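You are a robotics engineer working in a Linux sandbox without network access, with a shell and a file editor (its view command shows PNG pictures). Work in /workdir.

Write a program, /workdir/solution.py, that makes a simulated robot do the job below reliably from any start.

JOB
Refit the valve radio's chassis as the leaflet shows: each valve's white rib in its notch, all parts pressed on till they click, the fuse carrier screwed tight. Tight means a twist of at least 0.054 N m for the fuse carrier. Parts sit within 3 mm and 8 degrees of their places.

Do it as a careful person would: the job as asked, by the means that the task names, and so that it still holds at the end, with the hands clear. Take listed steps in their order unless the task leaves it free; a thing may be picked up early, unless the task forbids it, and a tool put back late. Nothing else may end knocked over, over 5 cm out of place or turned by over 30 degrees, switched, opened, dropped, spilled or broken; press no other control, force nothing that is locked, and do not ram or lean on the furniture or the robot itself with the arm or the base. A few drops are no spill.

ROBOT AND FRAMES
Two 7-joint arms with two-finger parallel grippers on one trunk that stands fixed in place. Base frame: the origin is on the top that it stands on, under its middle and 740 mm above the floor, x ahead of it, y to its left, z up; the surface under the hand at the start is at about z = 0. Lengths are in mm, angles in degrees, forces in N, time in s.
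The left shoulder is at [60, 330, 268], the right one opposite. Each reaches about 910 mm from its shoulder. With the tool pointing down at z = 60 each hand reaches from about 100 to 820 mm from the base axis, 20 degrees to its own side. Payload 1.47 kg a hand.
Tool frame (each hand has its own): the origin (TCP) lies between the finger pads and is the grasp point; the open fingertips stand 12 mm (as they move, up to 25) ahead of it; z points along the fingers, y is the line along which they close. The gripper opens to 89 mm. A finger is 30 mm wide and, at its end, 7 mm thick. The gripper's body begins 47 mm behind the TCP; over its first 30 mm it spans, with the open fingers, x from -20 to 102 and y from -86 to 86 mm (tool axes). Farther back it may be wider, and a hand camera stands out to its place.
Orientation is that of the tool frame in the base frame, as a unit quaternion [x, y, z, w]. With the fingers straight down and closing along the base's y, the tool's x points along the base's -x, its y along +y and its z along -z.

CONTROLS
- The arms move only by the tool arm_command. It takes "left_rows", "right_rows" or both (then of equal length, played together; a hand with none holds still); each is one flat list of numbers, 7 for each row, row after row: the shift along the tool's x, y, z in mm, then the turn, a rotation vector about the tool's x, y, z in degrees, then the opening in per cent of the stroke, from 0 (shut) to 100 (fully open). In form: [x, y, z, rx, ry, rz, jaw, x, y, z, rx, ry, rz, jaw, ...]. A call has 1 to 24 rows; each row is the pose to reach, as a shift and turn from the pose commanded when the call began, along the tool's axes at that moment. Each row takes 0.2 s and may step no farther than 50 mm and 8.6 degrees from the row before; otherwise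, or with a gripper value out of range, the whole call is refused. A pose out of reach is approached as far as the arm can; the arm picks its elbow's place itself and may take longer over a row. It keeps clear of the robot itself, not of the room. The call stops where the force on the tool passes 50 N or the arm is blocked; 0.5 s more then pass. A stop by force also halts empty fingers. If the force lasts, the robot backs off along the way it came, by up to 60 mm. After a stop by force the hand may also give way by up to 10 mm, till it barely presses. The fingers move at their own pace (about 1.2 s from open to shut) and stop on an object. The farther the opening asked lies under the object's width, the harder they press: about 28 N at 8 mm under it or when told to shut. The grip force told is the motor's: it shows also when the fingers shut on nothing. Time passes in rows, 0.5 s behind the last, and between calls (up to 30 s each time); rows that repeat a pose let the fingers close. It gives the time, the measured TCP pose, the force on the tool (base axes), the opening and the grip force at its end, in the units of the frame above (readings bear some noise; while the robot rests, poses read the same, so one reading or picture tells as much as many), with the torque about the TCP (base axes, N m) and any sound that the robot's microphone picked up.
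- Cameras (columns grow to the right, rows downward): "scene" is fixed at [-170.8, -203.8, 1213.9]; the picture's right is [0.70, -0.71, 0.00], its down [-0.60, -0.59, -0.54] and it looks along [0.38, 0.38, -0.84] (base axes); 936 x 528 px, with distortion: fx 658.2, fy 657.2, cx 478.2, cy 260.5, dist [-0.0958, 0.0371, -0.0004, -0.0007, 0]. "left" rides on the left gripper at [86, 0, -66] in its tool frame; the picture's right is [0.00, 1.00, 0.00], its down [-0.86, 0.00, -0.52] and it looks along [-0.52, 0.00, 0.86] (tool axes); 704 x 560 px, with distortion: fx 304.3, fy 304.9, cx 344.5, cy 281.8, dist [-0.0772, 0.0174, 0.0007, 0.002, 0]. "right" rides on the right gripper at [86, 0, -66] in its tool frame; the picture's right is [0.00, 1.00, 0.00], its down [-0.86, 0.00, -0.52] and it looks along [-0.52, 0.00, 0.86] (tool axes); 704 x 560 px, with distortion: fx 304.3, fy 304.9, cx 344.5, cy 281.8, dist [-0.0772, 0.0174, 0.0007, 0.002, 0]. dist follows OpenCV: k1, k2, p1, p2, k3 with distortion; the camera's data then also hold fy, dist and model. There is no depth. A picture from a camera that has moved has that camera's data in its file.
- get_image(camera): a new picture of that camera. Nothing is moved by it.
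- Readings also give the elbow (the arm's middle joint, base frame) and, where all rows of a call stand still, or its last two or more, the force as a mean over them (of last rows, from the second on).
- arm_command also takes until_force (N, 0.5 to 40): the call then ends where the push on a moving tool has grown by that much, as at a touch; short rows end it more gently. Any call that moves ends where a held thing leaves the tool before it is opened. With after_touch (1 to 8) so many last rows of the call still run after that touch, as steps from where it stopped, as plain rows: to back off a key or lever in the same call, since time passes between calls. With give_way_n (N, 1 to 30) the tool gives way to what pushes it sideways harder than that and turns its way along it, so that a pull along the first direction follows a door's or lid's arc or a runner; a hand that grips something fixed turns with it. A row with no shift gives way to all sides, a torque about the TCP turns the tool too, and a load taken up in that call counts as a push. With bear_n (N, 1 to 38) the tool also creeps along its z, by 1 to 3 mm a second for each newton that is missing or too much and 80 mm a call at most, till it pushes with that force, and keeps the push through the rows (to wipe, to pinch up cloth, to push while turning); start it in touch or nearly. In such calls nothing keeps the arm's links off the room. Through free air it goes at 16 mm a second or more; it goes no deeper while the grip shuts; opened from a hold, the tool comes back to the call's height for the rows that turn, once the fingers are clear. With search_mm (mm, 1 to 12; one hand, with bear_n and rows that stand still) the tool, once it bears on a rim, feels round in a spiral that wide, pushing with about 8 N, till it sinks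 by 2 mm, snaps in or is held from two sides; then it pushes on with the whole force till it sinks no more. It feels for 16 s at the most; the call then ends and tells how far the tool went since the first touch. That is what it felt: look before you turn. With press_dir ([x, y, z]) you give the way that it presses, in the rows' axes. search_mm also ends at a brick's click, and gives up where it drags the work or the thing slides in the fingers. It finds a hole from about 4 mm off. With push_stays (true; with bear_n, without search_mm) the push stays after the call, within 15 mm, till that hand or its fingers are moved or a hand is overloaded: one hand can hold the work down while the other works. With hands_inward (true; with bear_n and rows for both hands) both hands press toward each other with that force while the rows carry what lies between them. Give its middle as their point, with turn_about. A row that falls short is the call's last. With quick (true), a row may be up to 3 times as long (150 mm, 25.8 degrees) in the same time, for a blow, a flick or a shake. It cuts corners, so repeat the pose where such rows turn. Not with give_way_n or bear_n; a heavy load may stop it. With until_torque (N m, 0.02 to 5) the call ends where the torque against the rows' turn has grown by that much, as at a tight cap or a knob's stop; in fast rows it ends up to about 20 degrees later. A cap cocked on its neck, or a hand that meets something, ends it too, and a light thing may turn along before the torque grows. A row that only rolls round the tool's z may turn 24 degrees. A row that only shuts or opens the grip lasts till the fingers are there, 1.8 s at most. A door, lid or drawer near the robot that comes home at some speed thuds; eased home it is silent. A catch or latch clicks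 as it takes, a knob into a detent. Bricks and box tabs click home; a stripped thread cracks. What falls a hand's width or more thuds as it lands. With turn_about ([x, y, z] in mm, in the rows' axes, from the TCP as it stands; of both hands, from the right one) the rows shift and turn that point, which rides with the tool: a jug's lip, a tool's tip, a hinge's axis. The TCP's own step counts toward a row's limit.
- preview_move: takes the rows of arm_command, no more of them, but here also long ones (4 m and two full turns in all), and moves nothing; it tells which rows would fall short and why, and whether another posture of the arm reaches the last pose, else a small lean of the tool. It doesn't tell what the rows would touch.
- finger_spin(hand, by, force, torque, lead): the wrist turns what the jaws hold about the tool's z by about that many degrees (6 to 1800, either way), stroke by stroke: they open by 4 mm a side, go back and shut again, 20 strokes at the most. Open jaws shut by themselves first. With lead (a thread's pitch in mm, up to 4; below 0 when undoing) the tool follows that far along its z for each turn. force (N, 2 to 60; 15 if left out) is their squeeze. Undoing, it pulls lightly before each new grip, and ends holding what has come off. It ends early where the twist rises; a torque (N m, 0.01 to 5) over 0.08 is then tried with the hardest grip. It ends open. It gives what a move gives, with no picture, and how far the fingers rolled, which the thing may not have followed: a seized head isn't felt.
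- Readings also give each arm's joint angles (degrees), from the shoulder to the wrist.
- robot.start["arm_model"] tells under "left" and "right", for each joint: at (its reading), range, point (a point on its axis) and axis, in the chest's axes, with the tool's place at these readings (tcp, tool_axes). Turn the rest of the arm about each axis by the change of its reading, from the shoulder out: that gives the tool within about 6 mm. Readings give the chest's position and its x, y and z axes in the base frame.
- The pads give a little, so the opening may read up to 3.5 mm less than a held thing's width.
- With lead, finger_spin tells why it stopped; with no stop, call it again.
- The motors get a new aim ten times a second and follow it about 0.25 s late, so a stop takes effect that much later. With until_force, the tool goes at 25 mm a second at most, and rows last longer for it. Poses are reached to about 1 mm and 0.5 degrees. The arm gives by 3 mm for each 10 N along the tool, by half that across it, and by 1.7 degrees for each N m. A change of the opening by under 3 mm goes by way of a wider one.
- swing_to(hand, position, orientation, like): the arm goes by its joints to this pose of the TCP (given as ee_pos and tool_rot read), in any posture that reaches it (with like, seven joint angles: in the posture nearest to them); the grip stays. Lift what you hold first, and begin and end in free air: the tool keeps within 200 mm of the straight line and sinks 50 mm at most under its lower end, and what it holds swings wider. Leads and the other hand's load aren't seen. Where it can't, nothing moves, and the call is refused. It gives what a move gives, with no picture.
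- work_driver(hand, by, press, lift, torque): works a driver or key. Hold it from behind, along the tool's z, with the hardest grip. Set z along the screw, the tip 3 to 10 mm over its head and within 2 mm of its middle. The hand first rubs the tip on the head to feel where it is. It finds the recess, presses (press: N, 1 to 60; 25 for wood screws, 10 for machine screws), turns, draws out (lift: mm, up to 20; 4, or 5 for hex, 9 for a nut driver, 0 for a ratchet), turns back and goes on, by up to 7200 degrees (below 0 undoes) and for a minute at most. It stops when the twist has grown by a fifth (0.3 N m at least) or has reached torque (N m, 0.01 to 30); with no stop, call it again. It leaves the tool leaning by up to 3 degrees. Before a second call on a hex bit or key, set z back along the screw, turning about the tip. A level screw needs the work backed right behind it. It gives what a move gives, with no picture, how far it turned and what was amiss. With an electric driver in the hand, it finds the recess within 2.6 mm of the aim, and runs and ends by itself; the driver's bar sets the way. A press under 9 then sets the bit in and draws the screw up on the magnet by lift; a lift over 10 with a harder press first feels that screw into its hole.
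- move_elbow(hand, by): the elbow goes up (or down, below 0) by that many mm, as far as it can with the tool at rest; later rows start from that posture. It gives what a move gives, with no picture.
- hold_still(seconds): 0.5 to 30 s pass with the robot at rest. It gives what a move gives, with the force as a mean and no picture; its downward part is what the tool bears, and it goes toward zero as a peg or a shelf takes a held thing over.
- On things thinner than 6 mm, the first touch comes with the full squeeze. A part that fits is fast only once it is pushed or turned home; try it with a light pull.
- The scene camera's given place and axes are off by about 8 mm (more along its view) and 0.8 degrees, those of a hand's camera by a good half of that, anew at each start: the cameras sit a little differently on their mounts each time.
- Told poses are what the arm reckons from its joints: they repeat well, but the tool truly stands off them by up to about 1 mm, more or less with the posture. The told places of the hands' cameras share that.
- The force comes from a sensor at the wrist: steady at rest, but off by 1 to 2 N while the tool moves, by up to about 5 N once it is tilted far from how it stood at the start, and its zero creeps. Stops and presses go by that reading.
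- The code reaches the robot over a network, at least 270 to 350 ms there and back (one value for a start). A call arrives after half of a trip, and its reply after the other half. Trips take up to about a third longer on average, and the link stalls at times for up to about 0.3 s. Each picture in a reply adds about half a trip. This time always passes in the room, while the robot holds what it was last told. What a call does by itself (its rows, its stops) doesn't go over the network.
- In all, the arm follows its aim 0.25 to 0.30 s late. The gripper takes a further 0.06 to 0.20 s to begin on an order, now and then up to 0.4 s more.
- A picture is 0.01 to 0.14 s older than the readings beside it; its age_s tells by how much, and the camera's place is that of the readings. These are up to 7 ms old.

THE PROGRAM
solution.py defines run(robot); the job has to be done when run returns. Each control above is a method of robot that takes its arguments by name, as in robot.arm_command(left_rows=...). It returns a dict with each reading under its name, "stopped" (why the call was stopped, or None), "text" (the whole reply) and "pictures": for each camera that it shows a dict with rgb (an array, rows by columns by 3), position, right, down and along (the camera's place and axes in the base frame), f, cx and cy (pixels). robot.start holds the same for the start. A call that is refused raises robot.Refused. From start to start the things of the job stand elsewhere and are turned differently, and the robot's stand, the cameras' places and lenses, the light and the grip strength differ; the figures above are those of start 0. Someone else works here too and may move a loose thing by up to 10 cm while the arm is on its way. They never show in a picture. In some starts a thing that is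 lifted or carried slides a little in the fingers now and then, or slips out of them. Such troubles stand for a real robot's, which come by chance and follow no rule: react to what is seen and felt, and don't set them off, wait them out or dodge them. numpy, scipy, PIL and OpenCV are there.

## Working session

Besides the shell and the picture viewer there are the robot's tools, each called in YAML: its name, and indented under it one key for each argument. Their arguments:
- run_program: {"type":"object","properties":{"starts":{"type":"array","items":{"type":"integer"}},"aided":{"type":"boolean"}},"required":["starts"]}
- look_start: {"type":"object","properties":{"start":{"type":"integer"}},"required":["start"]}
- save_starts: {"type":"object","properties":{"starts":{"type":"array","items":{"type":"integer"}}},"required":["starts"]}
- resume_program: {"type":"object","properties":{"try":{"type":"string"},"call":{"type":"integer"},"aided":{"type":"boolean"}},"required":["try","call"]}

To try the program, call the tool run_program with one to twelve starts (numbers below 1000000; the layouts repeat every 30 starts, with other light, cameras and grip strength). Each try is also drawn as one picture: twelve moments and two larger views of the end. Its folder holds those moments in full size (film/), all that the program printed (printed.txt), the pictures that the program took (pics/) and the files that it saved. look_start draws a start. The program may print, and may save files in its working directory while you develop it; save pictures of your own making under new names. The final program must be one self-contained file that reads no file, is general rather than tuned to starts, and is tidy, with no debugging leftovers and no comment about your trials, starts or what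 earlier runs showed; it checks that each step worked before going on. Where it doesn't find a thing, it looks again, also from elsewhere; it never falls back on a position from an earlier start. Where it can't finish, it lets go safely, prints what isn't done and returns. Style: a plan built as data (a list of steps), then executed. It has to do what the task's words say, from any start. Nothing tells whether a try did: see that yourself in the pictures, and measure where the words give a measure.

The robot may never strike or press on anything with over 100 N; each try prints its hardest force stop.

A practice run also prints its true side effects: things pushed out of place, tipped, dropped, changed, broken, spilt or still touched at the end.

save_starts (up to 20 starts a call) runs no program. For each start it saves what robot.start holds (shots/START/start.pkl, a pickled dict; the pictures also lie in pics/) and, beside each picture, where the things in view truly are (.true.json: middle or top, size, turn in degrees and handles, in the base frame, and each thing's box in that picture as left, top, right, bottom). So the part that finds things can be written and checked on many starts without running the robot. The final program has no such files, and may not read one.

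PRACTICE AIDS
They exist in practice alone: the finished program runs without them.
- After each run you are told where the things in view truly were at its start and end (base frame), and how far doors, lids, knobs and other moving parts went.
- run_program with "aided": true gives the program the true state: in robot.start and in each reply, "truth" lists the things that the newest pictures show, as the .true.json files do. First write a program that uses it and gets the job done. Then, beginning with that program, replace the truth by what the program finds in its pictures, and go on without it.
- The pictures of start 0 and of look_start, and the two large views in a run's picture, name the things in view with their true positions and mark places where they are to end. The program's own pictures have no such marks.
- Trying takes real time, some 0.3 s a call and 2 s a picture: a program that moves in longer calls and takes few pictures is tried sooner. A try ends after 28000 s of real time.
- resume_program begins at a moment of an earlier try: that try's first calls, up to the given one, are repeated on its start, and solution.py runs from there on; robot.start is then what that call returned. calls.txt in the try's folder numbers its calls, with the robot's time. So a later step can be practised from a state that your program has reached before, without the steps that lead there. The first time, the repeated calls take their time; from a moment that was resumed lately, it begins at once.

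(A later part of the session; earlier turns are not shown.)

```bash
cd /workdir; cat src/d_view.py src/e_room.py src/f_kinds.py
```

```text
# ---------------------------------------------------------------- pictures

class View:
    """One picture with its camera, and the balls that may stand in front of things."""

    def __init__(self, camera, picture, screens, mount=np.zeros(6)):
        self.camera, self.rgb = camera, picture["rgb"]
        self.size = np.array(self.rgb.shape[1::-1])
        self.focal, self.centre = np.array([picture["f"], picture["fy"]]), np.array([picture["cx"], picture["cy"]])
        self.lens = np.array(picture["dist"], float)
        axes = np.array([picture["right"], picture["down"], picture["along"]], float).T
        self.told = (np.array(picture["position"], float), Rotation.from_matrix(axes).as_matrix())
        self.correct(mount)
        self.smooth = cv2.GaussianBlur(self.rgb, (0, 0), 0.6)
        self.robot_depth = self.cover(screens)

    def correct(self, offset):
        """Shift and turn the camera from its told place, in its own axes."""
        self.position, self.axes = self.told[0] + self.told[1] @ offset[:3], self.told[1] @ spin(offset[3:])

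    def project(self, points):
        """Pixels of points; what lies behind or far beside the camera lands outside the picture."""
        local = (points - self.position) @ self.axes
        depth = np.maximum(local[..., 2], np.hypot(local[..., 0], local[..., 1]) / 2.2 + 1e-3)
        x, y = local[..., 0] / depth, local[..., 1] / depth
        k1, k2, p1, p2 = self.lens[:4]
        r2 = x * x + y * y
        radial = 1 + r2 * (k1 + k2 * r2)
        return self.centre + self.focal * np.stack([x * radial + 2 * p1 * x * y + p2 * (r2 + 2 * x * x),
                                                    y * radial + 2 * p2 * x * y + p1 * (r2 + 2 * y * y)], -1)

    def rays(self, pixels):
        flat = ((np.asarray(pixels, float) - self.centre) / self.focal).reshape(-1, 1, 2)
        flat = cv2.undistortPointsIter(flat, np.eye(3), self.lens, None, None, (cv2.TERM_CRITERIA_COUNT, 20, 0))
        return unit(np.c_[flat[:, 0], np.ones(len(flat))] @ self.axes.T).reshape(np.shape(pixels)[:-1] + (3,))

    def on_level(self, pixels, height):
        """Where the pixels' rays meet a level plane."""
        rays = self.rays(pixels)
        return self.position + rays * ((height - self.position[2]) / np.minimum(rays[..., 2], -0.05))[..., None]

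    def outline(self, points):
        return cv2.convexHull(self.project(points).astype(np.float32))[:, 0]

    def cover(self, balls):
        """For each pixel, the distance of the nearest ball that covers it."""
        depth = np.full(self.rgb.shape[:2], 60000, np.uint16)
        offsets = balls[:, :3] - self.position
        ahead = offsets @ self.axes[:, 2] > np.maximum(0.3 * length(offsets), 0.7 * balls[:, 3])
        for i in sorted(np.flatnonzero(ahead), key=lambda i: -length(offsets[i])):
            sight = unit(offsets[i])
            side = unit(np.cross(sight, self.axes[:, 0] + 0.01))
            rim = balls[i, :3] + circle(1.05 * balls[i, 3] + 3, 0, 12) @ np.array([side, np.cross(sight, side), sight])
            cv2.fillConvexPoly(depth, self.outline(rim).round().astype(np.int32), float(length(offsets[i])))
        return depth

    def sees(self, points, margin=3):
        """Which points lie in the picture with none of the robot before them, and their pixels."""
        pixels = self.project(points)
        inside = ((pixels > margin) & (pixels < self.size - 1 - margin)).all(-1)
        column, row = np.moveaxis(pixels.round().clip(0, self.size - 1).astype(int), -1, 0)
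        return inside & (self.robot_depth[row, column] > length(points - self.position)), pixels


def circle(radius, height, count):
    angle = np.linspace(0, 2 * np.pi, count, endpoint=False)
    return np.stack([radius * np.cos(angle), radius * np.sin(angle), np.full(count, float(height))], -1)


def sample(image, pixels):
    """The image's values at any array of pixels."""
    grid = pixels.astype(np.float32).reshape(-1, pixels.shape[-2] if pixels.ndim > 1 else 1, 2)
    values = cv2.remap(image, grid, None, cv2.INTER_LINEAR, borderMode=cv2.BORDER_REPLICATE)
    return values.reshape(pixels.shape[:-1] + image.shape[2:]).astype(np.float32)


def hidden(eye, points, prisms):
    """Which points some of the prisms hide from an eye."""
    offsets = eye - points
    steps = np.minimum(np.arange(6, 160, 11.0), length(offsets)[..., None] - 1)[..., None]
    way = points[..., None, :] + steps * unit(offsets)[..., None, :]
    return (prism_gaps(np.concatenate([way, 0 * steps], -1), prisms) < -0.5).any(-1)


def level_grid(low, high, step, height):
    """Points of a level plane; rows run along y and columns along x."""
    x, y = np.meshgrid(np.arange(low[0], high[0], step), np.arange(low[1], high[1], step))
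    return np.stack([x, y, np.full(x.shape, float(height))], -1)


def tone(rgb):
    return np.log(np.asarray(rgb, np.float32) + 12)


def slopes(function, values):
    """A function's value and its derivatives by each of its arguments."""
    middle = function(values)
    return middle, np.stack([(function(values + 0.01 * step) - middle) / 0.01 for step in np.eye(len(values))], -1)


# ---------------------------------------------------------------- the chassis

PLATE_HALF, PLATE_TOP, PLATE_GREY, WOOD = (175.0, 107.5), 45.0, (102, 100, 91), (115, 85, 50)
Patch = namedtuple("Patch", "centre half height colour around")
# The painted patches of the chassis: rectangles have two half sizes, discs a radius.
PATCHES = [Patch((0, 0), (174.0, 106.6), 43.4, PLATE_GREY, (78, 62, 44)),
           Patch((69.6, -40), (92.7, 15.2), 48, (170, 150, 100), (50, 40, 30)),
           *(Patch(centre, radius, PLATE_TOP, colour, PLATE_GREY) for centre, radius, colour in (
               ((-135, 75), 22.5, (36, 32, 28)), ((-72, 75), 22.5, (150, 143, 135)),
               ((-135, 12), 23.5, (105, 38, 31)), ((-15, 12), 23.5, (138, 100, 38)), ((105, 12), 23.5, (57, 70, 94)),
               ((-148, -62), 15, (47, 86, 51)), ((-103, -62), 15, (161, 132, 35)), ((-58, -62), 15, (84, 52, 93))))]
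TRANSFORMER = ((128, 76), (39, 25))


def patch_edge(patch):
    """Points along a patch's edge, with the outward direction at each."""
    if np.isscalar(patch.half):
        outward = circle(1, 0, int(1.2 * patch.half))
        return (*patch.centre, patch.height) + patch.half * outward, outward
    points, outward = [], []
    for axis, sign in itertools.product((0, 1), (1, -1)):
        for along in np.linspace(6 - patch.half[1 - axis], patch.half[1 - axis] - 6, int(patch.half[1 - axis] / 5)):
            points.append(np.eye(3)[axis] * sign * patch.half[axis] + np.eye(3)[1 - axis] * along)
            outward.append(np.eye(3)[axis] * sign)
    return (*patch.centre, patch.height) + np.array(points), np.array(outward)


def chassis_picture(yaw, step, reach):
    """The empty chassis on the table as seen from above, and the pixels that count."""
    spots = level_grid((-reach, -reach), (reach + 1, reach + 1), step, 0) @ turn(2, yaw)
    picture = np.tile(tone(WOOD), spots.shape[:2] + (1,))
    for patch in PATCHES + [Patch(*TRANSFORMER, 0, (50, 36, 30), None)]:
        offsets = spots[..., :2] - patch.centre
        picture[length(offsets) < patch.half if np.isscalar(patch.half)
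                else (abs(offsets) < patch.half).all(-1)] = tone(patch.colour)
    return picture, (abs(spots[..., :2]) < np.add(PLATE_HALF, 12)).all(-1)


def hues(tones):
    """Colour apart from brightness, and a little of the brightness."""
    return tones @ np.array([[0.7, 0.4, 0.2], [0, -0.8, 0.2], [-0.7, 0.4, 0.2]], np.float32)


def mosaic(views, grid):
    """The tones of a level grid of points, averaged over the pictures, and where they were seen."""
    total, weights = np.zeros(grid.shape, np.float32), np.zeros(grid.shape[:2], np.float32)
    for view in views:
        (seen, pixels), offsets = view.sees(grid), grid - view.position
        weight = seen * (view.focal[0] * offsets[..., 2] / length(offsets) ** 2) ** 4
        total += weight[..., None] * tone(sample(cv2.GaussianBlur(view.smooth, (0, 0), 1), pixels))
        weights += weight
    return total / np.maximum(weights, 1e-9)[..., None], weights > 0.004


def match_chassis(views):
    """The best match of the chassis in some pictures: score, x, y, yaw."""
    step, reach, best = 6.0, 216, (0.0, 0, 0, 0)
    grid = level_grid((-100, -550), (730, 950), step, PLATE_TOP)
    picture, seen = mosaic(views, grid)
    if seen.sum() < 2000:
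        return best
    picture = hues(picture)
    weight = seen.astype(np.float32)
    picture = (picture - picture[seen].mean(0)) * weight[..., None]
    energy = (picture ** 2).sum(-1)

    def correlate(image, kernel):
        return cv2.matchTemplate(image, kernel, cv2.TM_CCORR)

    for yaw in range(0, 360, 5):
        model, counts = chassis_picture(yaw, step, reach)
        model, counts = hues(model), counts.astype(np.float32)
        model = (model - model[counts > 0].mean(0)) * counts[..., None]
        area = np.maximum(correlate(weight, counts), 1)
        sums = [(correlate(picture[..., c], counts), correlate(weight, model[..., c])) for c in range(3)]
        joint = correlate(picture, model) - sum(a * b for a, b in sums) / area
        spread = correlate(energy, counts) - sum(a * a for a, _ in sums) / area
        score = joint / np.sqrt(np.maximum(spread, 5) * (model ** 2).sum())
        row, column = np.unravel_index(score.argmax(), score.shape)
        best = max(best, (score[row, column], *(grid[row, column, :2] + reach), yaw))
    return best


class Chassis:
    """The chassis' place and the hand cameras' seats on their mounts, refined by every picture of it."""

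    MOUNT = np.array([3.3, 3.3, 6.5, 0.35, 0.35, 0.35])
    ARM_ERROR = np.array([0.5, 0.5, 0.4, 0.1, 0.1, 0.1])
    SLOTS = {"left": slice(0, 6), "right": slice(6, 12)}

    def __init__(self):
        self.state = np.zeros(16)
        self.spread = np.diag(np.r_[self.MOUNT, self.MOUNT, np.ones(4)] ** 2)
        edges = [patch_edge(patch) for patch in PATCHES]
        self.points, self.outward = (np.concatenate(each) for each in zip(*edges))
        self.contrast = np.concatenate([np.tile(np.subtract(patch.around, patch.colour), (len(points), 1))
                                        for patch, (points, _) in zip(PATCHES, edges)])

    def guess(self, x, y, yaw):
        self.state[12:] = x, y, 0, yaw
        self.spread[12:], self.spread[:, 12:] = 0, 0
        self.spread[12:, 12:] = np.diag(np.array([6, 6, 0.3, 2]) ** 2)

    @property
    def yaw(self):
        return self.state[15]

    def place(self, points):
        """Points given in the chassis' frame, in the base frame."""
        return self.state[12:15] + np.asarray(points, float) @ turn(2, self.yaw).T

    def mount(self, camera):
        return self.state[self.SLOTS[camera]] if camera in HANDS else np.zeros(6)

    def fit(self, view, mounted):
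        """Refine by the edges in a hand's picture; returns how many edge points were due and how many fit."""
        links = np.zeros((10, 22))
        links[:6, self.SLOTS[view.camera]] = links[:6, 16:] = np.eye(6)
        links[6:, 12:16] = np.eye(4)
        prior = np.r_[self.state, np.zeros(6)]
        spread = np.zeros((22, 22))
        spread[:16, :16], spread[16:, 16:] = self.spread, np.diag(self.ARM_ERROR ** 2)

        def placed(values, points=self.points):
            view.correct(values[:6])
            return values[6:9] + points @ turn(2, values[9]).T

        state = prior
        doubt = np.sqrt(np.diag(links @ spread @ links.T))
        for window in (12, 9, 6, 4, 3, 2, 2)[0 if doubt.max() > 2.5 else 2:]:
            pixels, rates = slopes(lambda values: view.project(placed(values)), links @ state)
            along, across = (view.project(placed(links @ state, self.points + step)) - pixels
                             for step in (np.cross(UP, self.outward), self.outward))
            normals = unit(along[:, ::-1] * (1, -1))
            normals *= np.sign((normals * across).sum(-1))[:, None]
            points = placed(links @ state)
            due = (view.sees(points, window + 2)[0] & ((normals * across).sum(-1) > 0.3)
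                   & ~hidden(view.position, points, mounted))
            if due.sum() < 40:
                view.correct(self.mount(view.camera))
                return int(due.sum()), 0
            shifts, found = edge_shifts(view.smooth, pixels, normals, self.contrast, window)
            found &= due
            rates, start = np.einsum("ni,nij->nj", normals, rates)[found] @ links, state
            for _ in range(4):
                misses = shifts[found] - rates @ (state - start)
                weights = 1 / (0.4 + window / 10) ** 2 / (1 + (misses / (0.2 * window + 0.1)) ** 2)
                information = np.linalg.inv(spread) + rates.T @ (weights[:, None] * rates)
                state = prior + np.linalg.solve(information, rates.T @ (weights * (shifts[found] + rates @ (start - prior))))
        good = int((abs(misses) < 0.8).sum())
        if good < max(40, 0.45 * due.sum()):
            view.correct(self.mount(view.camera))
            return int(due.sum()), 0
        self.state, self.spread = state[:16], np.linalg.inv(information)[:16, :16]
        view.correct((links @ state)[:6])
        return int(due.sum()), good


def edge_shifts(image, pixels, normals, contrast, window):
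    """How far along each normal an edge of the expected colour contrast lies, and whether there is one."""
    steps = np.arange(-window - 0.75, window + 0.8, 0.25)
    profile = sample(image, pixels[:, None] + normals[:, None] * steps[:, None])
    change = profile[:, 6:] - profile[:, :-6]
    wanted = (change * unit(contrast)[:, None]).sum(-1)
    strength = wanted - 0.7 * np.sqrt(np.maximum((change ** 2).sum(-1) - wanted ** 2, 0))
    peak = strength.argmax(1)
    inner = peak.clip(1, strength.shape[1] - 2)
    before, at, after = (wanted[np.arange(len(peak)), inner + k] for k in (-1, 0, 1))
    fine = (0.5 * (before - after) / np.minimum(before - 2 * at + after, -1e-4)).clip(-2, 2)
    return steps[3:-3][inner] + 0.25 * fine, (peak == inner) & (strength.max(1) > 0.05 * length(contrast))

# ---------------------------------------------------------------- the room

MAST = [prism((0, 0), (0, 0), 0, 62, 50), prism((-19, 0), (91, 30), 0, 106, bottom=84),
        prism((-5, 0), (30, 25), 0, 90), prism((19, 0), (3, 0), 0, 1000, 19, 100, -0.23)]
ARM_FEET = [each for x, y, _ in SHOULDER.values()
            for each in (prism((x, y), (0, 0), 0, 14, 64), prism((x - 70, y), (30, 25), 0, 70))]
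LEAFLET_HALF, LEAFLET_RISE = 210.0, np.array([152.0, 0, 267])


def find_leaflet(views, near):
    """Score, middle of the foot and yaw of the leaning leaflet, by its white margin."""
    rise, reach = unit(LEAFLET_RISE), length(LEAFLET_RISE)
    border = [(across, up, 0, sign) for across in np.linspace(-195, 195, 14) for up, sign in ((0, -1), (reach, 1))]
    border += [(sign * LEAFLET_HALF, up, sign, 0) for up in np.linspace(15, reach - 15, 10) for sign in (-1, 1)]
    border, frame = np.array(border), np.array([(0, 1, 0), rise])
    best = np.array([500.0, near, 0])
    for spans, step, band in (((130, 220, 12), (10, 10, 3), 9), ((12, 12, 3), (3, 3, 1), 4), ((3, 3, 1), (1, 1, 0.5), 3)):
        tries = best + np.array(list(itertools.product(*(np.arange(-a, a + 0.1, b) for a, b in zip(spans, step)))))
        total, count = np.zeros((2, len(tries), len(border)), np.float32)
        for view in views:
            white = cv2.GaussianBlur(tone(view.smooth.min(-1)), (0, 0), band / 5)
            (seen, inner), (also, outer) = (
                view.sees((border[:, :2] + side * border[:, 2:]) @ frame @ turn(2, -tries[:, 2])
                          + (tries * (1, 1, 0))[:, None]) for side in (-band, band))
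            seen &= also
            total += seen * (sample(white, inner) - sample(white, outer)).clip(-0.3, 0.5)
            count += seen
        scores = (total / (count + 0.3)).mean(-1)
        best = tries[scores.argmax()]
    return (scores.max(), *best)


def table_edge(views, axis, span, start):
    """How far the wood is seen to reach along x or y from a start, and whether it ends there."""
    low, high = np.zeros(2), np.zeros(2)
    low[axis], high[axis], (low[1 - axis], high[1 - axis]) = start, start + 700, span
    tones, seen = mosaic(views, level_grid(low, high, 4, 0))
    warmth = np.moveaxis(np.where(seen, tones[..., 0] - tones[..., 2], np.nan), 1 - axis, 0)
    known = np.cumprod(np.isfinite(warmth).sum(1) >= 10).sum()
    if known < 12:
        return start, False
    warmth = np.nanpercentile(warmth[:known], 60, axis=1)
    bare = np.convolve(warmth < np.median(warmth[:10]) - 0.2, np.ones(3), "valid") == 3
    return start + 4.0 * (bare.argmax() if bare.any() else known), bool(bare.any())

# ---------------------------------------------------------------- the parts

@dataclass(frozen=True)
class Kind:
    """A kind of part in its own frame: z up from its foot, x toward its rib or across a flat side."""
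    name: str
    profile: tuple          # pairs of height and radius; for a box, of height and half size along x
    floor: float = 0.0      # the fingertips stay above this height
    entry: float = 0.0      # how far above its seat it may first touch
    breadth: float = 0.0    # a box's half size along y
    symmetry: int = 0       # how many turns about z look alike; 0 for a round part

    @property
    def height(self):
        return self.profile[-1][0]

    @property
    def radius(self):
        return max(radius for _, radius in self.profile)

    def waist(self):
        """Heights, a millimetre apart, at which it is at its widest."""
        heights = np.arange(self.height)
        return heights[np.interp(heights, *zip(*self.profile)) > self.radius - 0.8]

    def rings(self, count=24):
        """Its surface as level rings of points."""
        if not self.breadth:
            return np.array([circle(radius, height, count) for height, radius in self.profile])
        square = circle(1, 0, count)
        square /= abs(square).max(-1, keepdims=True)
        return np.array([square * (radius, self.breadth, 0) + height * UP for height, radius in self.profile])

    def balls(self):
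        radius = math.hypot(self.radius, self.breadth)
        count = math.ceil(self.height / radius)
        return np.array([(0, 0, z, 1.1 * radius) for z in (np.arange(count) + 0.5) * self.height / count])


VALVE_BASE = ((0, 12.3), (19.9, 12.3))
SMALL_VALVE = VALVE_BASE + ((20, 13), (26, 14.3), (54, 14.3), (65, 8.5), (68, 3.6), (76, 3.4))
KNOB = Kind("brown knob", ((0, 14), (17.5, 14), (20, 11.5)), 5, 13)
COILS = [Kind(colour + " coil", ((0, 10.5), (36, 10.5)), 14, 19) for colour in ("purple", "yellow", "green")]
LINK = Kind("white voltage link", ((0, 7), (24, 7)), 11, 9, 12, 2)
FUSE = Kind("fuse carrier", ((0, 4.5), (11.9, 4.5), (12, 9.5), (26.5, 9.5), (28, 8)), 14, 10)
CAPACITOR = Kind("orange capacitor", ((0, 12.3), (56.5, 12.3), (58, 11)), 24, 13)
FILTER = Kind("square filter can", ((0, 15.5), (52, 15.5)), 18, 41, 15.5, 4)
BLUE, GOLD, RED = (Kind(colour + " valve", SMALL_VALVE, 28, 11, 0, 1) for colour in ("blue", "gold", "red"))
SILVER = Kind("silver valve", VALVE_BASE + ((20, 14), (26, 16.5), (74, 16.5), (85, 11), (92, 2)), 36, 11, 0, 1)
BLACK = Kind("black valve", VALVE_BASE + ((20, 13), (57, 20.5), (61, 20.5), (74, 13.6), (86, 13), (93, 8.5), (96, 1)), 46, 11, 0, 1)
CAN = Kind("screening can", ((0, 19.5), (64, 19.5)), 36, 77)
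BLOCK = Kind("wooden block", ((0, 22), (12, 22)), breadth=22, symmetry=4)
KINDS = [KNOB, *COILS, LINK, FUSE, CAPACITOR, FILTER, BLUE, GOLD, RED, SILVER, BLACK, CAN, BLOCK]
```

```bash
cd /workdir; cat src/g_parts.py src/h_bench.py
```

```text
@dataclass(eq=False)
class Thing:
    """One part, where it was last seen."""
    kind: Kind
    foot: np.ndarray
    axes: np.ndarray
    doubt: float = 0.0      # how far off its place may be
    trust: float = 0.0      # how much speaks for its being there
    seen: int = 0           # the number of the last look that showed it
    stripes: np.ndarray = field(default_factory=lambda: np.zeros((2, 180)))
    failed: list = field(default_factory=list)

    @property
    def middle(self):
        return self.foot + self.axes[:, 2] * self.kind.height / 2

    @property
    def standing(self):
        return self.axes[2, 2] > 0.95

    def rings(self, count=24):
        return self.foot + self.kind.rings(count) @ self.axes.T

    def prism(self):
        kind, top = self.kind, self.rings(8)[..., 2].max()
        if abs(self.axes[2, 2]) < 0.95:
            return prism(self.middle, (kind.height / 2, max(kind.radius, kind.breadth)), bearing(self.axes[:, 2]), top)
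        if kind.breadth:
            return prism(self.middle, (kind.radius, kind.breadth), bearing(self.axes[:, 0]), top)
        return prism(self.middle, (0, 0), 0, top, kind.radius)

    def moved(self, change):
        """The same part shifted, and turned about its middle."""
        axes = spin(change[3:]) @ self.axes
        return Thing(self.kind, self.middle + change[:3] - axes[:, 2] * self.kind.height / 2, axes)

    def balls(self):
        return carry_balls(self.kind.balls(), self.foot, self.axes)

    def overlaps(self, other):
        return ball_gap(self.balls(), other.balls()) < -8

    def merge(self, other):
        """Take in a new sight of the same part."""
        self.trust = min(self.trust + other.trust, 4)
        moved = length(other.middle - self.middle) > 4 + 2 * (self.doubt + other.doubt)
        if moved:
            self.stripes = np.zeros_like(self.stripes)
        if moved or other.doubt < self.doubt + 0.3:
            self.foot, self.doubt = other.foot, other.doubt
            if not self.standing:
                self.axes = other.axes
            elif self.kind.breadth:
                change = bearing(other.axes[:, 0]) - bearing(self.axes[:, 0])
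                self.axes = turn(2, wrap(change, 360 / self.kind.symmetry)) @ self.axes


# ---------------------------------------------------------------- finding parts in a picture

def unpack_network():
    """The layers of the small network that tells the kinds of part from the background."""
    packed = zlib.decompress(base64.b85decode("".join(NETWORK.split())))
    layers, at = {}, 0
    for name, (taps, inputs, outputs) in NETWORK_SHAPE.items():
        scale, bias = np.frombuffer(packed, "<f2", 2 * outputs, at).astype(np.float32).reshape(2, -1)
        weights = np.frombuffer(packed, np.int8, taps * inputs * outputs, at + 4 * outputs)
        layers[name] = weights.reshape(taps, inputs, outputs) * scale, bias
        at += 4 * outputs + weights.size
    return layers


def segment(layers, rgb):
    """At half size: each pixel's chances of background and of each kind, and its height on the part."""
    def mix(name, image):
        return image @ layers[name][0][0] + layers[name][1]

    def convolve(name, image, spread=1):
        (weights, bias), (rows, columns, _) = layers[name], image.shape
        padded = np.pad(np.maximum(image, 0), ((spread, spread), (spread, spread), (0, 0)))
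        image = image + bias
        for tap, (i, j) in zip(weights, itertools.product((0, spread, 2 * spread), repeat=2)):
            image += padded[i:i + rows, j:j + columns] @ tap
        return image

    def gather(image, size):
        patches = np.lib.stride_tricks.sliding_window_view(image, (size, size, image.shape[2]))[::2, ::2]
        return patches.reshape(*patches.shape[:2], -1)

    rows, columns, _ = rgb.shape
    image = (tone(rgb) - np.float32((4.7, 4.5, 4.2))) @ np.float32(((0.6, 1.8, 1.5), (0.6, 0, -3), (0.6, -1.8, 1.5)))
    image = np.pad(image, ((1, 1 + -rows % 16), (1, 1 + -columns % 16), (0, 0)), "edge")
    levels = [convolve("e1", mix("stem", gather(image, 4)))]
    for level in "234":
        levels.append(convolve("e" + level, mix("d" + level, gather(np.maximum(levels[-1], 0), 2))))
    image = convolve("f4", levels.pop(), 2)
    for level in "321":
        image = convolve("g" + level, levels.pop() + mix("u" + level, np.maximum(image, 0)).repeat(2, 0).repeat(2, 1))
    image = mix("out", np.maximum(image, 0))[:rows // 2, :columns // 2]
    odds = np.exp(image[..., :-1] - image[..., :-1].max(-1, keepdims=True))
    return odds / odds.sum(-1, keepdims=True), (image[..., -1].clip(-1, 1) + 1) / 2


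class Sighting:
    """The parts in one picture: fits their shapes to the pixels that the network gives to their kind."""

    SLIDE, SLIDE_AND_TURN = np.eye(6)[[0, 1]], np.eye(6)[[0, 1, 5]]
    FAINTEST = 0.6

    def __init__(self, view, layers, fixed):
        self.view, self.fixed = view, fixed
        self.chances, self.heights = segment(layers, view.rgb)
        self.labels = self.chances.argmax(-1)
        self.unclaimed = self.labels > 0
        self.chassis_due, self.chassis_found, self.true_eye = 0, 0, (view.position, view.axes)

    def as_told(self, point):
        """Where a point of the chassis lies as the arm reckons it in this posture."""
        return self.view.position + self.view.axes @ ((point - self.true_eye[0]) @ self.true_eye[1])

    def scale(self, point):
        """Pixels to a millimetre at a point."""
        return self.view.focal[0] / length(point - self.view.position)

    def weight(self, thing):
        return min(self.scale(thing.middle), 1.7) ** 2 * (self.scale(thing.middle) > self.FAINTEST)

    def hold(self, thing):
        """Leave out a part that is in the hand, and what lies behind it."""
        self.claim(thing)
        self.view.robot_depth = np.minimum(self.view.robot_depth, self.view.cover(thing.balls()))

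    def hulls(self, thing):
        """The thing's slices, each as its outline's corners in space and in the picture."""
        rings = thing.rings()
        slices = np.concatenate([rings[:-1], rings[1:]], 1)
        pixels = self.view.project(slices)
        corners = [cv2.convexHull(each.astype(np.float32), returnPoints=False)[:, 0] for each in pixels]
        return [(slices[i, which], pixels[i, which]) for i, which in enumerate(corners)]

    def contour(self, thing):
        """Points on the thing's outline, and the outward direction in the picture at each."""
        hulls, points, normals = self.hulls(thing), [], []
        outward = [unit((np.roll(pixels, -1, 0) - pixels)[:, ::-1] * (1, -1)) for _, pixels in hulls]
        for (corners, pixels), directions in zip(hulls, outward):
            run = np.r_[0, np.cumsum(length(np.roll(pixels, -1, 0) - pixels))]
            edge, share = np.divmod(np.interp(np.arange(1, run[-1], 3), run, np.arange(len(run))), 1)
            edge = edge.astype(int)
            points.append(corners[edge] + share[:, None] * (np.roll(corners, -1, 0) - corners)[edge])
            normals.append(directions[edge])
        points, normals = np.concatenate(points), np.concatenate(normals)
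        probes = self.view.project(points) + 0.3 * normals
        outer = np.all([(probes @ directions.T > (pixels * directions).sum(-1)).any(-1)
                        for (_, pixels), directions in zip(hulls, outward)], 0)
        return points[outer], normals[outer]

    def silhouette(self, thing):
        mask = np.zeros(self.labels.shape, np.uint8)
        for _, pixels in self.hulls(thing):
            cv2.fillConvexPoly(mask, (8 * pixels - 4).round().astype(np.int32), 1, cv2.LINE_4, 4)
        return mask

    def in_sight(self, points):
        return self.view.sees(points)[0] & ~hidden(self.view.position, points, self.fixed)

    def refine(self, thing, moves, leash=30.0):
        """Shift and turn a thing, by these moves only, till its outline lies on the edge of its pixels."""
        own = np.dstack([self.chances[..., KINDS.index(thing.kind) + 1], self.chances[..., 0]])
        total, information = np.zeros(len(moves)), np.eye(len(moves)) / leash ** 2
        scale, fitted = self.scale(thing.middle), thing.moved(np.zeros(6))
        for window in 3 + scale * np.array([7, 4, 2, 1]):
            points, normals = self.contour(fitted)
            seen = self.in_sight(points)
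            if seen.sum() < 8:
                break
            points, normals = points[seen], normals[seen]
            pixels, steps = self.view.project(points), np.arange(-window, window + 0.1, 0.5)
            inside, ground = np.moveaxis(sample(own, (pixels[:, None] + normals[:, None] * steps[:, None] - 0.5) / 2), -1, 0)
            lead, rows = inside - ground, np.arange(len(points))
            edges = (lead[:, :-1] > 0) & (lead[:, 1:] <= 0) & (inside[:, :-1] > 0.3)
            at = np.where(edges, abs(steps[:-1] + 0.25), np.inf).argmin(1)
            shifts = steps[at] + 0.5 * lead[rows, at] / np.maximum(lead[rows, at] - lead[rows, at + 1], 1e-6)
            flows = moves[:, None, :3] + np.cross(np.radians(moves[:, None, 3:]), points - fitted.middle)
            rates = ((self.view.project(points + 0.1 * flows) - pixels) * normals).sum(-1).T / 0.1
            change = np.zeros(len(moves))
            for _ in range(3):
                weights = edges.any(1) / (1 + ((shifts - rates @ change) / (0.25 * window)) ** 2) / 6
                information = rates.T @ (weights[:, None] * rates) + np.eye(len(moves)) / leash ** 2
                change = np.linalg.solve(information, rates.T @ (weights * shifts) - total / leash ** 2)
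            total += change
            fitted = thing.moved(total @ moves)
        fitted.doubt = math.sqrt(np.linalg.inv(information)[:2, :2].trace()) + 0.3 / scale
        return fitted

    def support(self, thing):
        """How much of the thing is in plain view, and how much of that is shown as its kind."""
        rings = thing.rings(8)
        rings = 0.7 * rings + 0.3 * rings.mean(1, keepdims=True)
        levels = np.linspace(0.1, 0.9, 7) * thing.kind.height
        shares = np.array([np.interp(levels, [z for z, _ in thing.kind.profile], row) for row in np.eye(len(rings))])
        points = np.tensordot(shares.T, rings, 1).reshape(-1, 3)
        column, row = (self.view.project(points) // 2).clip(0, self.view.size // 2 - 1).astype(int).T
        own = self.labels[row, column] == KINDS.index(thing.kind) + 1
        plain = self.in_sight(points) & (own | (self.labels[row, column] == 0))
        return plain.mean(), own[plain].mean() if plain.any() else 0.0

    def claim(self, thing):
        """Mark a thing's pixels as accounted for."""
        own = self.labels == KINDS.index(thing.kind) + 1
        self.unclaimed &= ~(own & (cv2.dilate(self.silhouette(thing), np.ones((5, 5))) > 0))

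    def guesses(self, kind, pixels, heights, level):
        """Ways in which a part of this kind could make these pixels: standing, then lying."""
        votes = self.view.on_level(pixels, level + heights * kind.height)
        few = votes[::1 + len(votes) // 150]
        crowd = length(few[:, None, :2] - few[:, :2]) < 1.2 * kind.radius + kind.breadth / 2
        foot = np.r_[few[crowd[crowd.sum(1).argmax()], :2].mean(0), level]
        foot[:2] += 0.4 * kind.radius * unit(foot - self.view.position)[:2]
        for yaw in np.arange(0, 360 / kind.symmetry, 30) if kind.breadth else [0]:
            yield Thing(kind, foot, turn(2, yaw))
        spots = self.view.on_level(pixels, level + kind.radius)
        middle = spots.mean(0)
        uphill = (heights - heights.mean()) @ (spots - middle)
        longest = np.linalg.svd(spots - middle, full_matrices=False)[2][0]
        for way in (longest * np.sign(longest @ uphill + 1e-9), uphill):
            axes = turn(2, bearing(way)) @ turn(1, 90)
            yield Thing(kind, middle - axes[:, 2] * kind.height / 2, axes)

    def agreement(self, thing, patch):
        """How well a thing's silhouette and the heights on it agree with a patch of pixels, 0 to 1."""
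        mask = self.silhouette(thing) > 0
        row, column = np.nonzero(mask & patch)
        if len(row) < 4:
            return 0.0
        rays = self.view.rays(np.c_[column, row][::1 + len(row) // 100] * 2 + 0.5)
        heights = self.heights[row, column][::1 + len(row) // 100] * thing.kind.height
        spines = thing.foot + heights[:, None] * thing.axes[:, 2] - self.view.position
        apart = length(np.cross(spines, rays)) - math.hypot(thing.kind.radius, thing.kind.breadth)
        plain, shown = self.support(thing)
        return shown * (plain > 0.2) * math.sqrt(len(row) / patch.sum()) * (apart < 3).mean()

    def things(self, levels):
        """The parts that account for the unclaimed pixels; levels tells what a spot may stand on."""
        found = []
        for label in np.unique(self.labels[self.unclaimed]):
            kind = KINDS[label - 1]
            for _ in range(6):
                count, patches, sizes, _ = cv2.connectedComponentsWithStats(
                    (self.unclaimed & (self.labels == label)).astype(np.uint8))
                if count < 2 or sizes[1:, cv2.CC_STAT_AREA].max() < 10:
                    break
                patch = patches == 1 + sizes[1:, cv2.CC_STAT_AREA].argmax()
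                thing = self.explain(kind, patch, levels)
                if thing:
                    found.append(thing)
                    self.claim(thing)
                else:
                    self.unclaimed &= ~patch
        return found

    def explain(self, kind, patch, levels):
        row, column = np.nonzero(patch)
        pixels, best, chosen = np.c_[column, row] * 2 + 0.5, 0.5, None
        for level in (0.0, PLATE_TOP):
            spot = self.view.on_level(pixels.mean(0), level + kind.radius)
            scale = self.scale(spot)
            if scale < self.FAINTEST or level not in levels(spot) or 4 * len(row) < 0.6 * (scale * kind.radius) ** 2:
                continue
            for guess in self.guesses(kind, pixels, self.heights[row, column], level):
                if guess.standing or best < 0.85:
                    thing = self.refine(guess, self.SLIDE if guess.standing and not kind.breadth else self.SLIDE_AND_TURN)
                    score = self.agreement(thing, patch) - 0.1 * (not thing.standing) - 0.1 * (level > 0)
                    if score > best:
                        best, chosen = score, thing
        if chosen is None or chosen.doubt > 10:
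            return None
        chosen.doubt += 20 * max(0.0, 0.85 - best)
        chosen.trust = self.weight(chosen) * min(1.0, 2.5 * (best - 0.5)) * self.support(chosen)[0]
        return chosen

    def stripes(self, thing):
        """Round a standing valve's base, in steps of 2 degrees: weighted whiteness, and the weights."""
        outward = circle(1, 0, 180)
        points = thing.foot + 13.2 * outward[:, None] + np.array([3.0, 5.5, 8, 10.5])[:, None] * UP
        offsets = self.view.position - points
        facing = (unit(offsets) * outward[:, None]).sum(-1)
        eave = max((radius - 13.2) / (height - 10.5) for height, radius in thing.kind.profile[2:])
        pixels = self.view.project(points)
        labels = sample(self.chances[..., KINDS.index(thing.kind) + 1], (pixels - 0.5) / 2)
        plain = (self.in_sight(points) & (labels > 0.3)).all(1) & (facing[:, 0] > 0.22 + 0.6 * eave)
        whiteness = np.sort(tone(sample(self.view.smooth, pixels).min(-1)), 1)[:, :2].mean(1)
        if plain.sum() < 20:
            return np.zeros((2, 180))
        weights = plain * (facing[:, 0] * self.view.focal[0] / length(offsets[:, 0])) ** 4
        return np.array([weights * (whiteness - np.percentile(whiteness[plain], 30)), weights])


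def rib_bearing(stripes):
    """Where the white rib points, or None where it has not been seen."""
    whiteness = stripes[0] / (stripes[1] + 1e-4)
    peak = np.convolve(np.tile(whiteness, 3), np.ones(5), "same")[180:360].argmax()
    near = np.arange(peak - 7, peak + 8)
    if whiteness[peak] < 0.4:
        return None
    return 2 * np.average(near, weights=np.maximum(whiteness[near % 180] - 0.5 * whiteness[peak], 0))


# ---------------------------------------------------------------- what the pictures have shown of the table

# What stands up from the bare chassis: middle, radius and top.
STUBS = [*(((u, v), 17, 55) for u, v in ((-135, 75), (-72, 75), (-135, 12), (-15, 12), (105, 12))),
         *(((u, 75), 15.5, 57) for u in (-12, 45)), *(((u, 12), 13, 84) for u in (-75, 45)),
         *(((u, -62), 4, 63) for u in (-148, -103, -58)), *(((u, -80), 4, 60) for u in (5, 69, 133)),
         ((109, 76), 14, 90), ((146, 76), 9, 95)]
TALLEST = max(kind.height for kind in KINDS)


def level_prism(top):
    return prism((0, 0), (3000, 3000), 0, top)


class Bench:
    """The walls, the leaflet, the chassis and the parts, as far as they have been seen."""

    def __init__(self, arms):
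        self.arms, self.layers, self.chassis = arms, unpack_network(), Chassis()
        self.edges = np.array([660, max((arms.balls("left") @ (0, 1, 0, 1)).max() + 20, SHOULDER["left"][1] + 170)])
        self.edge_found = False
        self.leaflet = None
        self.loose, self.fitted = [], []
        self.looks = 0
        self.cells = level_grid((-30, -630), (720, 1100), 30, 20).reshape(-1, 3)
        self.covered = np.zeros(len(self.cells))

    def room(self):
        """The robot's stand, the walls behind the table's edges, the leaflet, and the other kit to its right."""
        back, left = self.edges + 15
        prisms = MAST + ARM_FEET + [prism((back + 1000, 0), (1000, 3000), 0, 3000),
                                    prism((0, left + 1000), (3000, 1000), 0, 3000)]
        if self.leaflet is None:
            return prisms + [prism((1430, 0), (1000, 3000), 0, 275), level_prism(150)]
        (x, y, yaw), (run, _, top) = self.leaflet, LEAFLET_RISE
        return prisms + [prism(turn(2, yaw) @ (102, 0, 0) + (x, y, 0), (110, LEAFLET_HALF + 3), yaw, top, lean=run / top),
                         prism((x + 100, y - 1250), (150, 550), 0, 300), prism((400, y - 1200), (400, 550), 0, 150)]

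    def built(self):
        """The chassis with all that stands on it."""
        place, yaw = self.chassis.place, self.chassis.yaw
        return ([prism(place((0, 0, 0)), PLATE_HALF, yaw, PLATE_TOP),
                 prism(place((*TRANSFORMER[0], 0)), TRANSFORMER[1], yaw, 82)]
                + [prism(place((*middle, 0)), (0, 0), 0, top, radius) for middle, radius, top in STUBS]
                + [self.seated(step).prism() for step in self.fitted])

    def screens(self):
        """The large things that may hide a part."""
        return MAST + (self.built()[:2] if self.leaflet else [])

    def obstacles(self, but=None):
        """What a gripper has to keep clear of when it goes down, beside the table itself."""
        return self.room() + self.built() + [thing.prism() for thing in self.loose if thing is not but]

    def airspace(self):
        """What a swing has to keep clear of, wherever the loose parts may be by now."""
        if self.leaflet is None:
            return self.room()
        return self.room() + self.skyline()

    def skyline(self):
        return [each for each in self.built() if each.top > TALLEST] + [level_prism(TALLEST)]

    def seated(self, step):
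        """A step's part as it is to sit."""
        return Thing(step.kind, self.chassis.place(step.seat), turn(2, self.chassis.yaw - 90 * (step.kind.symmetry == 1)))

    def off_chassis(self, points):
        """How far points lie outside the chassis' outline."""
        local = (points - self.chassis.place((0, 0, 0))) @ turn(2, self.chassis.yaw)
        return (abs(local[..., :2]) - PLATE_HALF).max(-1)

    def on_table(self, points, margin=0):
        """Which points lie on the stretch of the table that belongs to the job."""
        return ((points[..., :2] < self.edges - margin) & (points[..., :2] > (margin - 50, self.leaflet[1] - 570))).all(-1)

    def levels(self, spot):
        """The heights at which something seen at this spot may rest."""
        outside = self.off_chassis(spot)
        return [0.0] * bool(outside > -25 and self.on_table(spot, -30)) + [PLATE_TOP] * bool(outside < 15)

    def view(self, camera, pictures=None):
        pictures = pictures or self.arms.robot.get_image(camera=camera)["pictures"]
        robot = np.concatenate([self.arms.balls(hand, laden=False) for hand in HANDS])
        return View(camera, pictures[camera], robot, self.chassis.mount(camera))

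    def locate(self, views):
        """Find the chassis, and the leaflet behind it, in some pictures; tells whether both were there."""
        score, x, y, yaw = match_chassis(views)
        if score < 0.25:
            return False
        self.chassis.guess(x, y, yaw)
        if not sum(self.chassis.fit(view, self.built())[1] for view in views if view.camera in HANDS):
            return False
        for view in views:
            view.correct(self.chassis.mount(view.camera))
        if self.leaflet is None:
            score, *leaflet = find_leaflet(views, y)
            self.leaflet = leaflet if score > 0.12 else None
        return self.leaflet is not None

    def measure_edges(self, views):
        x, y, _ = self.leaflet
        back = table_edge(views, 0, (y + 250, y + 500), x)[0]
        left, self.edge_found = table_edge(views, 1, (50, 480), y + 300)
        self.edges = np.array([max(back, x + LEAFLET_RISE[0] + 30), left if self.edge_found else max(left, self.edges[1])])

    def look(self, hand, held=None):
        """Take a picture with a hand's camera and learn from it; the held part's pixels are left out."""
        view, built = self.view(hand), self.built()
        sighting = Sighting(view, self.layers, self.screens())
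        if held:
            sighting.hold(held)
        sighting.chassis_due, sighting.chassis_found = self.chassis.fit(view, built)
        sighting.true_eye = view.position, view.axes
        view.correct(self.chassis.mount(hand))
        for step in self.fitted:
            sighting.claim(self.seated(step))
        self.looks += 1
        self.absorb(sighting)
        self.covered = np.maximum(self.covered, self.clarity(view.position, view.axes, self.cells, self.arms.balls(hand)))
        return sighting

    def clarity(self, eye, axes, points, own):
        """In how many pixels a millimetre of level ground at these points shows to a hand's camera."""
        offsets = points - eye
        local, distance = offsets @ axes, length(offsets)
        clarity = (abs(local[:, :2]) < local[:, 2:] * (1.05, 0.85)).all(-1) * 304 * -offsets[:, 2] / distance ** 2
        shown = np.flatnonzero(clarity > 0.2)
        balls = np.concatenate([own, *(self.arms.balls(hand)[:8] for hand in HANDS)])
        along = unit(offsets[shown]) @ (balls[:, :3] - eye).T
        near = (along > balls[:, 3]) & (along < distance[shown, None])
        blocked = (near & (length(balls[:, :3] - eye) ** 2 - along ** 2 < (balls[:, 3] + 5) ** 2)).any(-1)
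        clarity[shown[blocked | hidden(eye, points[shown], self.screens())]] = 0
        return clarity * (clarity > 0.2)

    def absorb(self, sighting):
        """Weigh the parts found in a picture against those known."""
        fresh = sighting.things(self.levels)
        for known in self.loose:
            known.doubt = min(known.doubt + 0.2, max(known.doubt, 3))
            same = [thing for thing in fresh if thing.kind is known.kind and thing.standing == known.standing
                    and length(thing.middle - known.middle) < min(10 + 2 * (thing.doubt + known.doubt), 28)]
            if same:
                fresh.remove(same[0])
                known.merge(same[0])
                known.seen = self.looks
                continue
            plain, shown = sighting.support(known)
            if plain > 0.6 and shown < 0.2:
                known.trust -= 2 * plain * sighting.weight(known)
        for thing in fresh:
            thing.seen = self.looks
            for known in self.loose:
                if known.trust > 0 and known.overlaps(thing):
                    known.trust, thing.trust = known.trust - max(thing.trust, 0), thing.trust - known.trust
        self.loose = [thing for thing in self.loose + fresh if thing.trust > 0]
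        for thing in self.loose:
            if thing.seen == self.looks and thing.kind.symmetry == 1 and thing.standing and sighting.scale(thing.foot) > 1:
                thing.stripes = thing.stripes + sighting.stripes(thing)
                thing.axes = turn(2, rib_bearing(thing.stripes) or 0)

    def stock(self, kind):
        """The loose parts of a kind, the surest first."""
        return sorted((thing for thing in self.loose if thing.kind is kind), key=lambda thing: -thing.trust)
```

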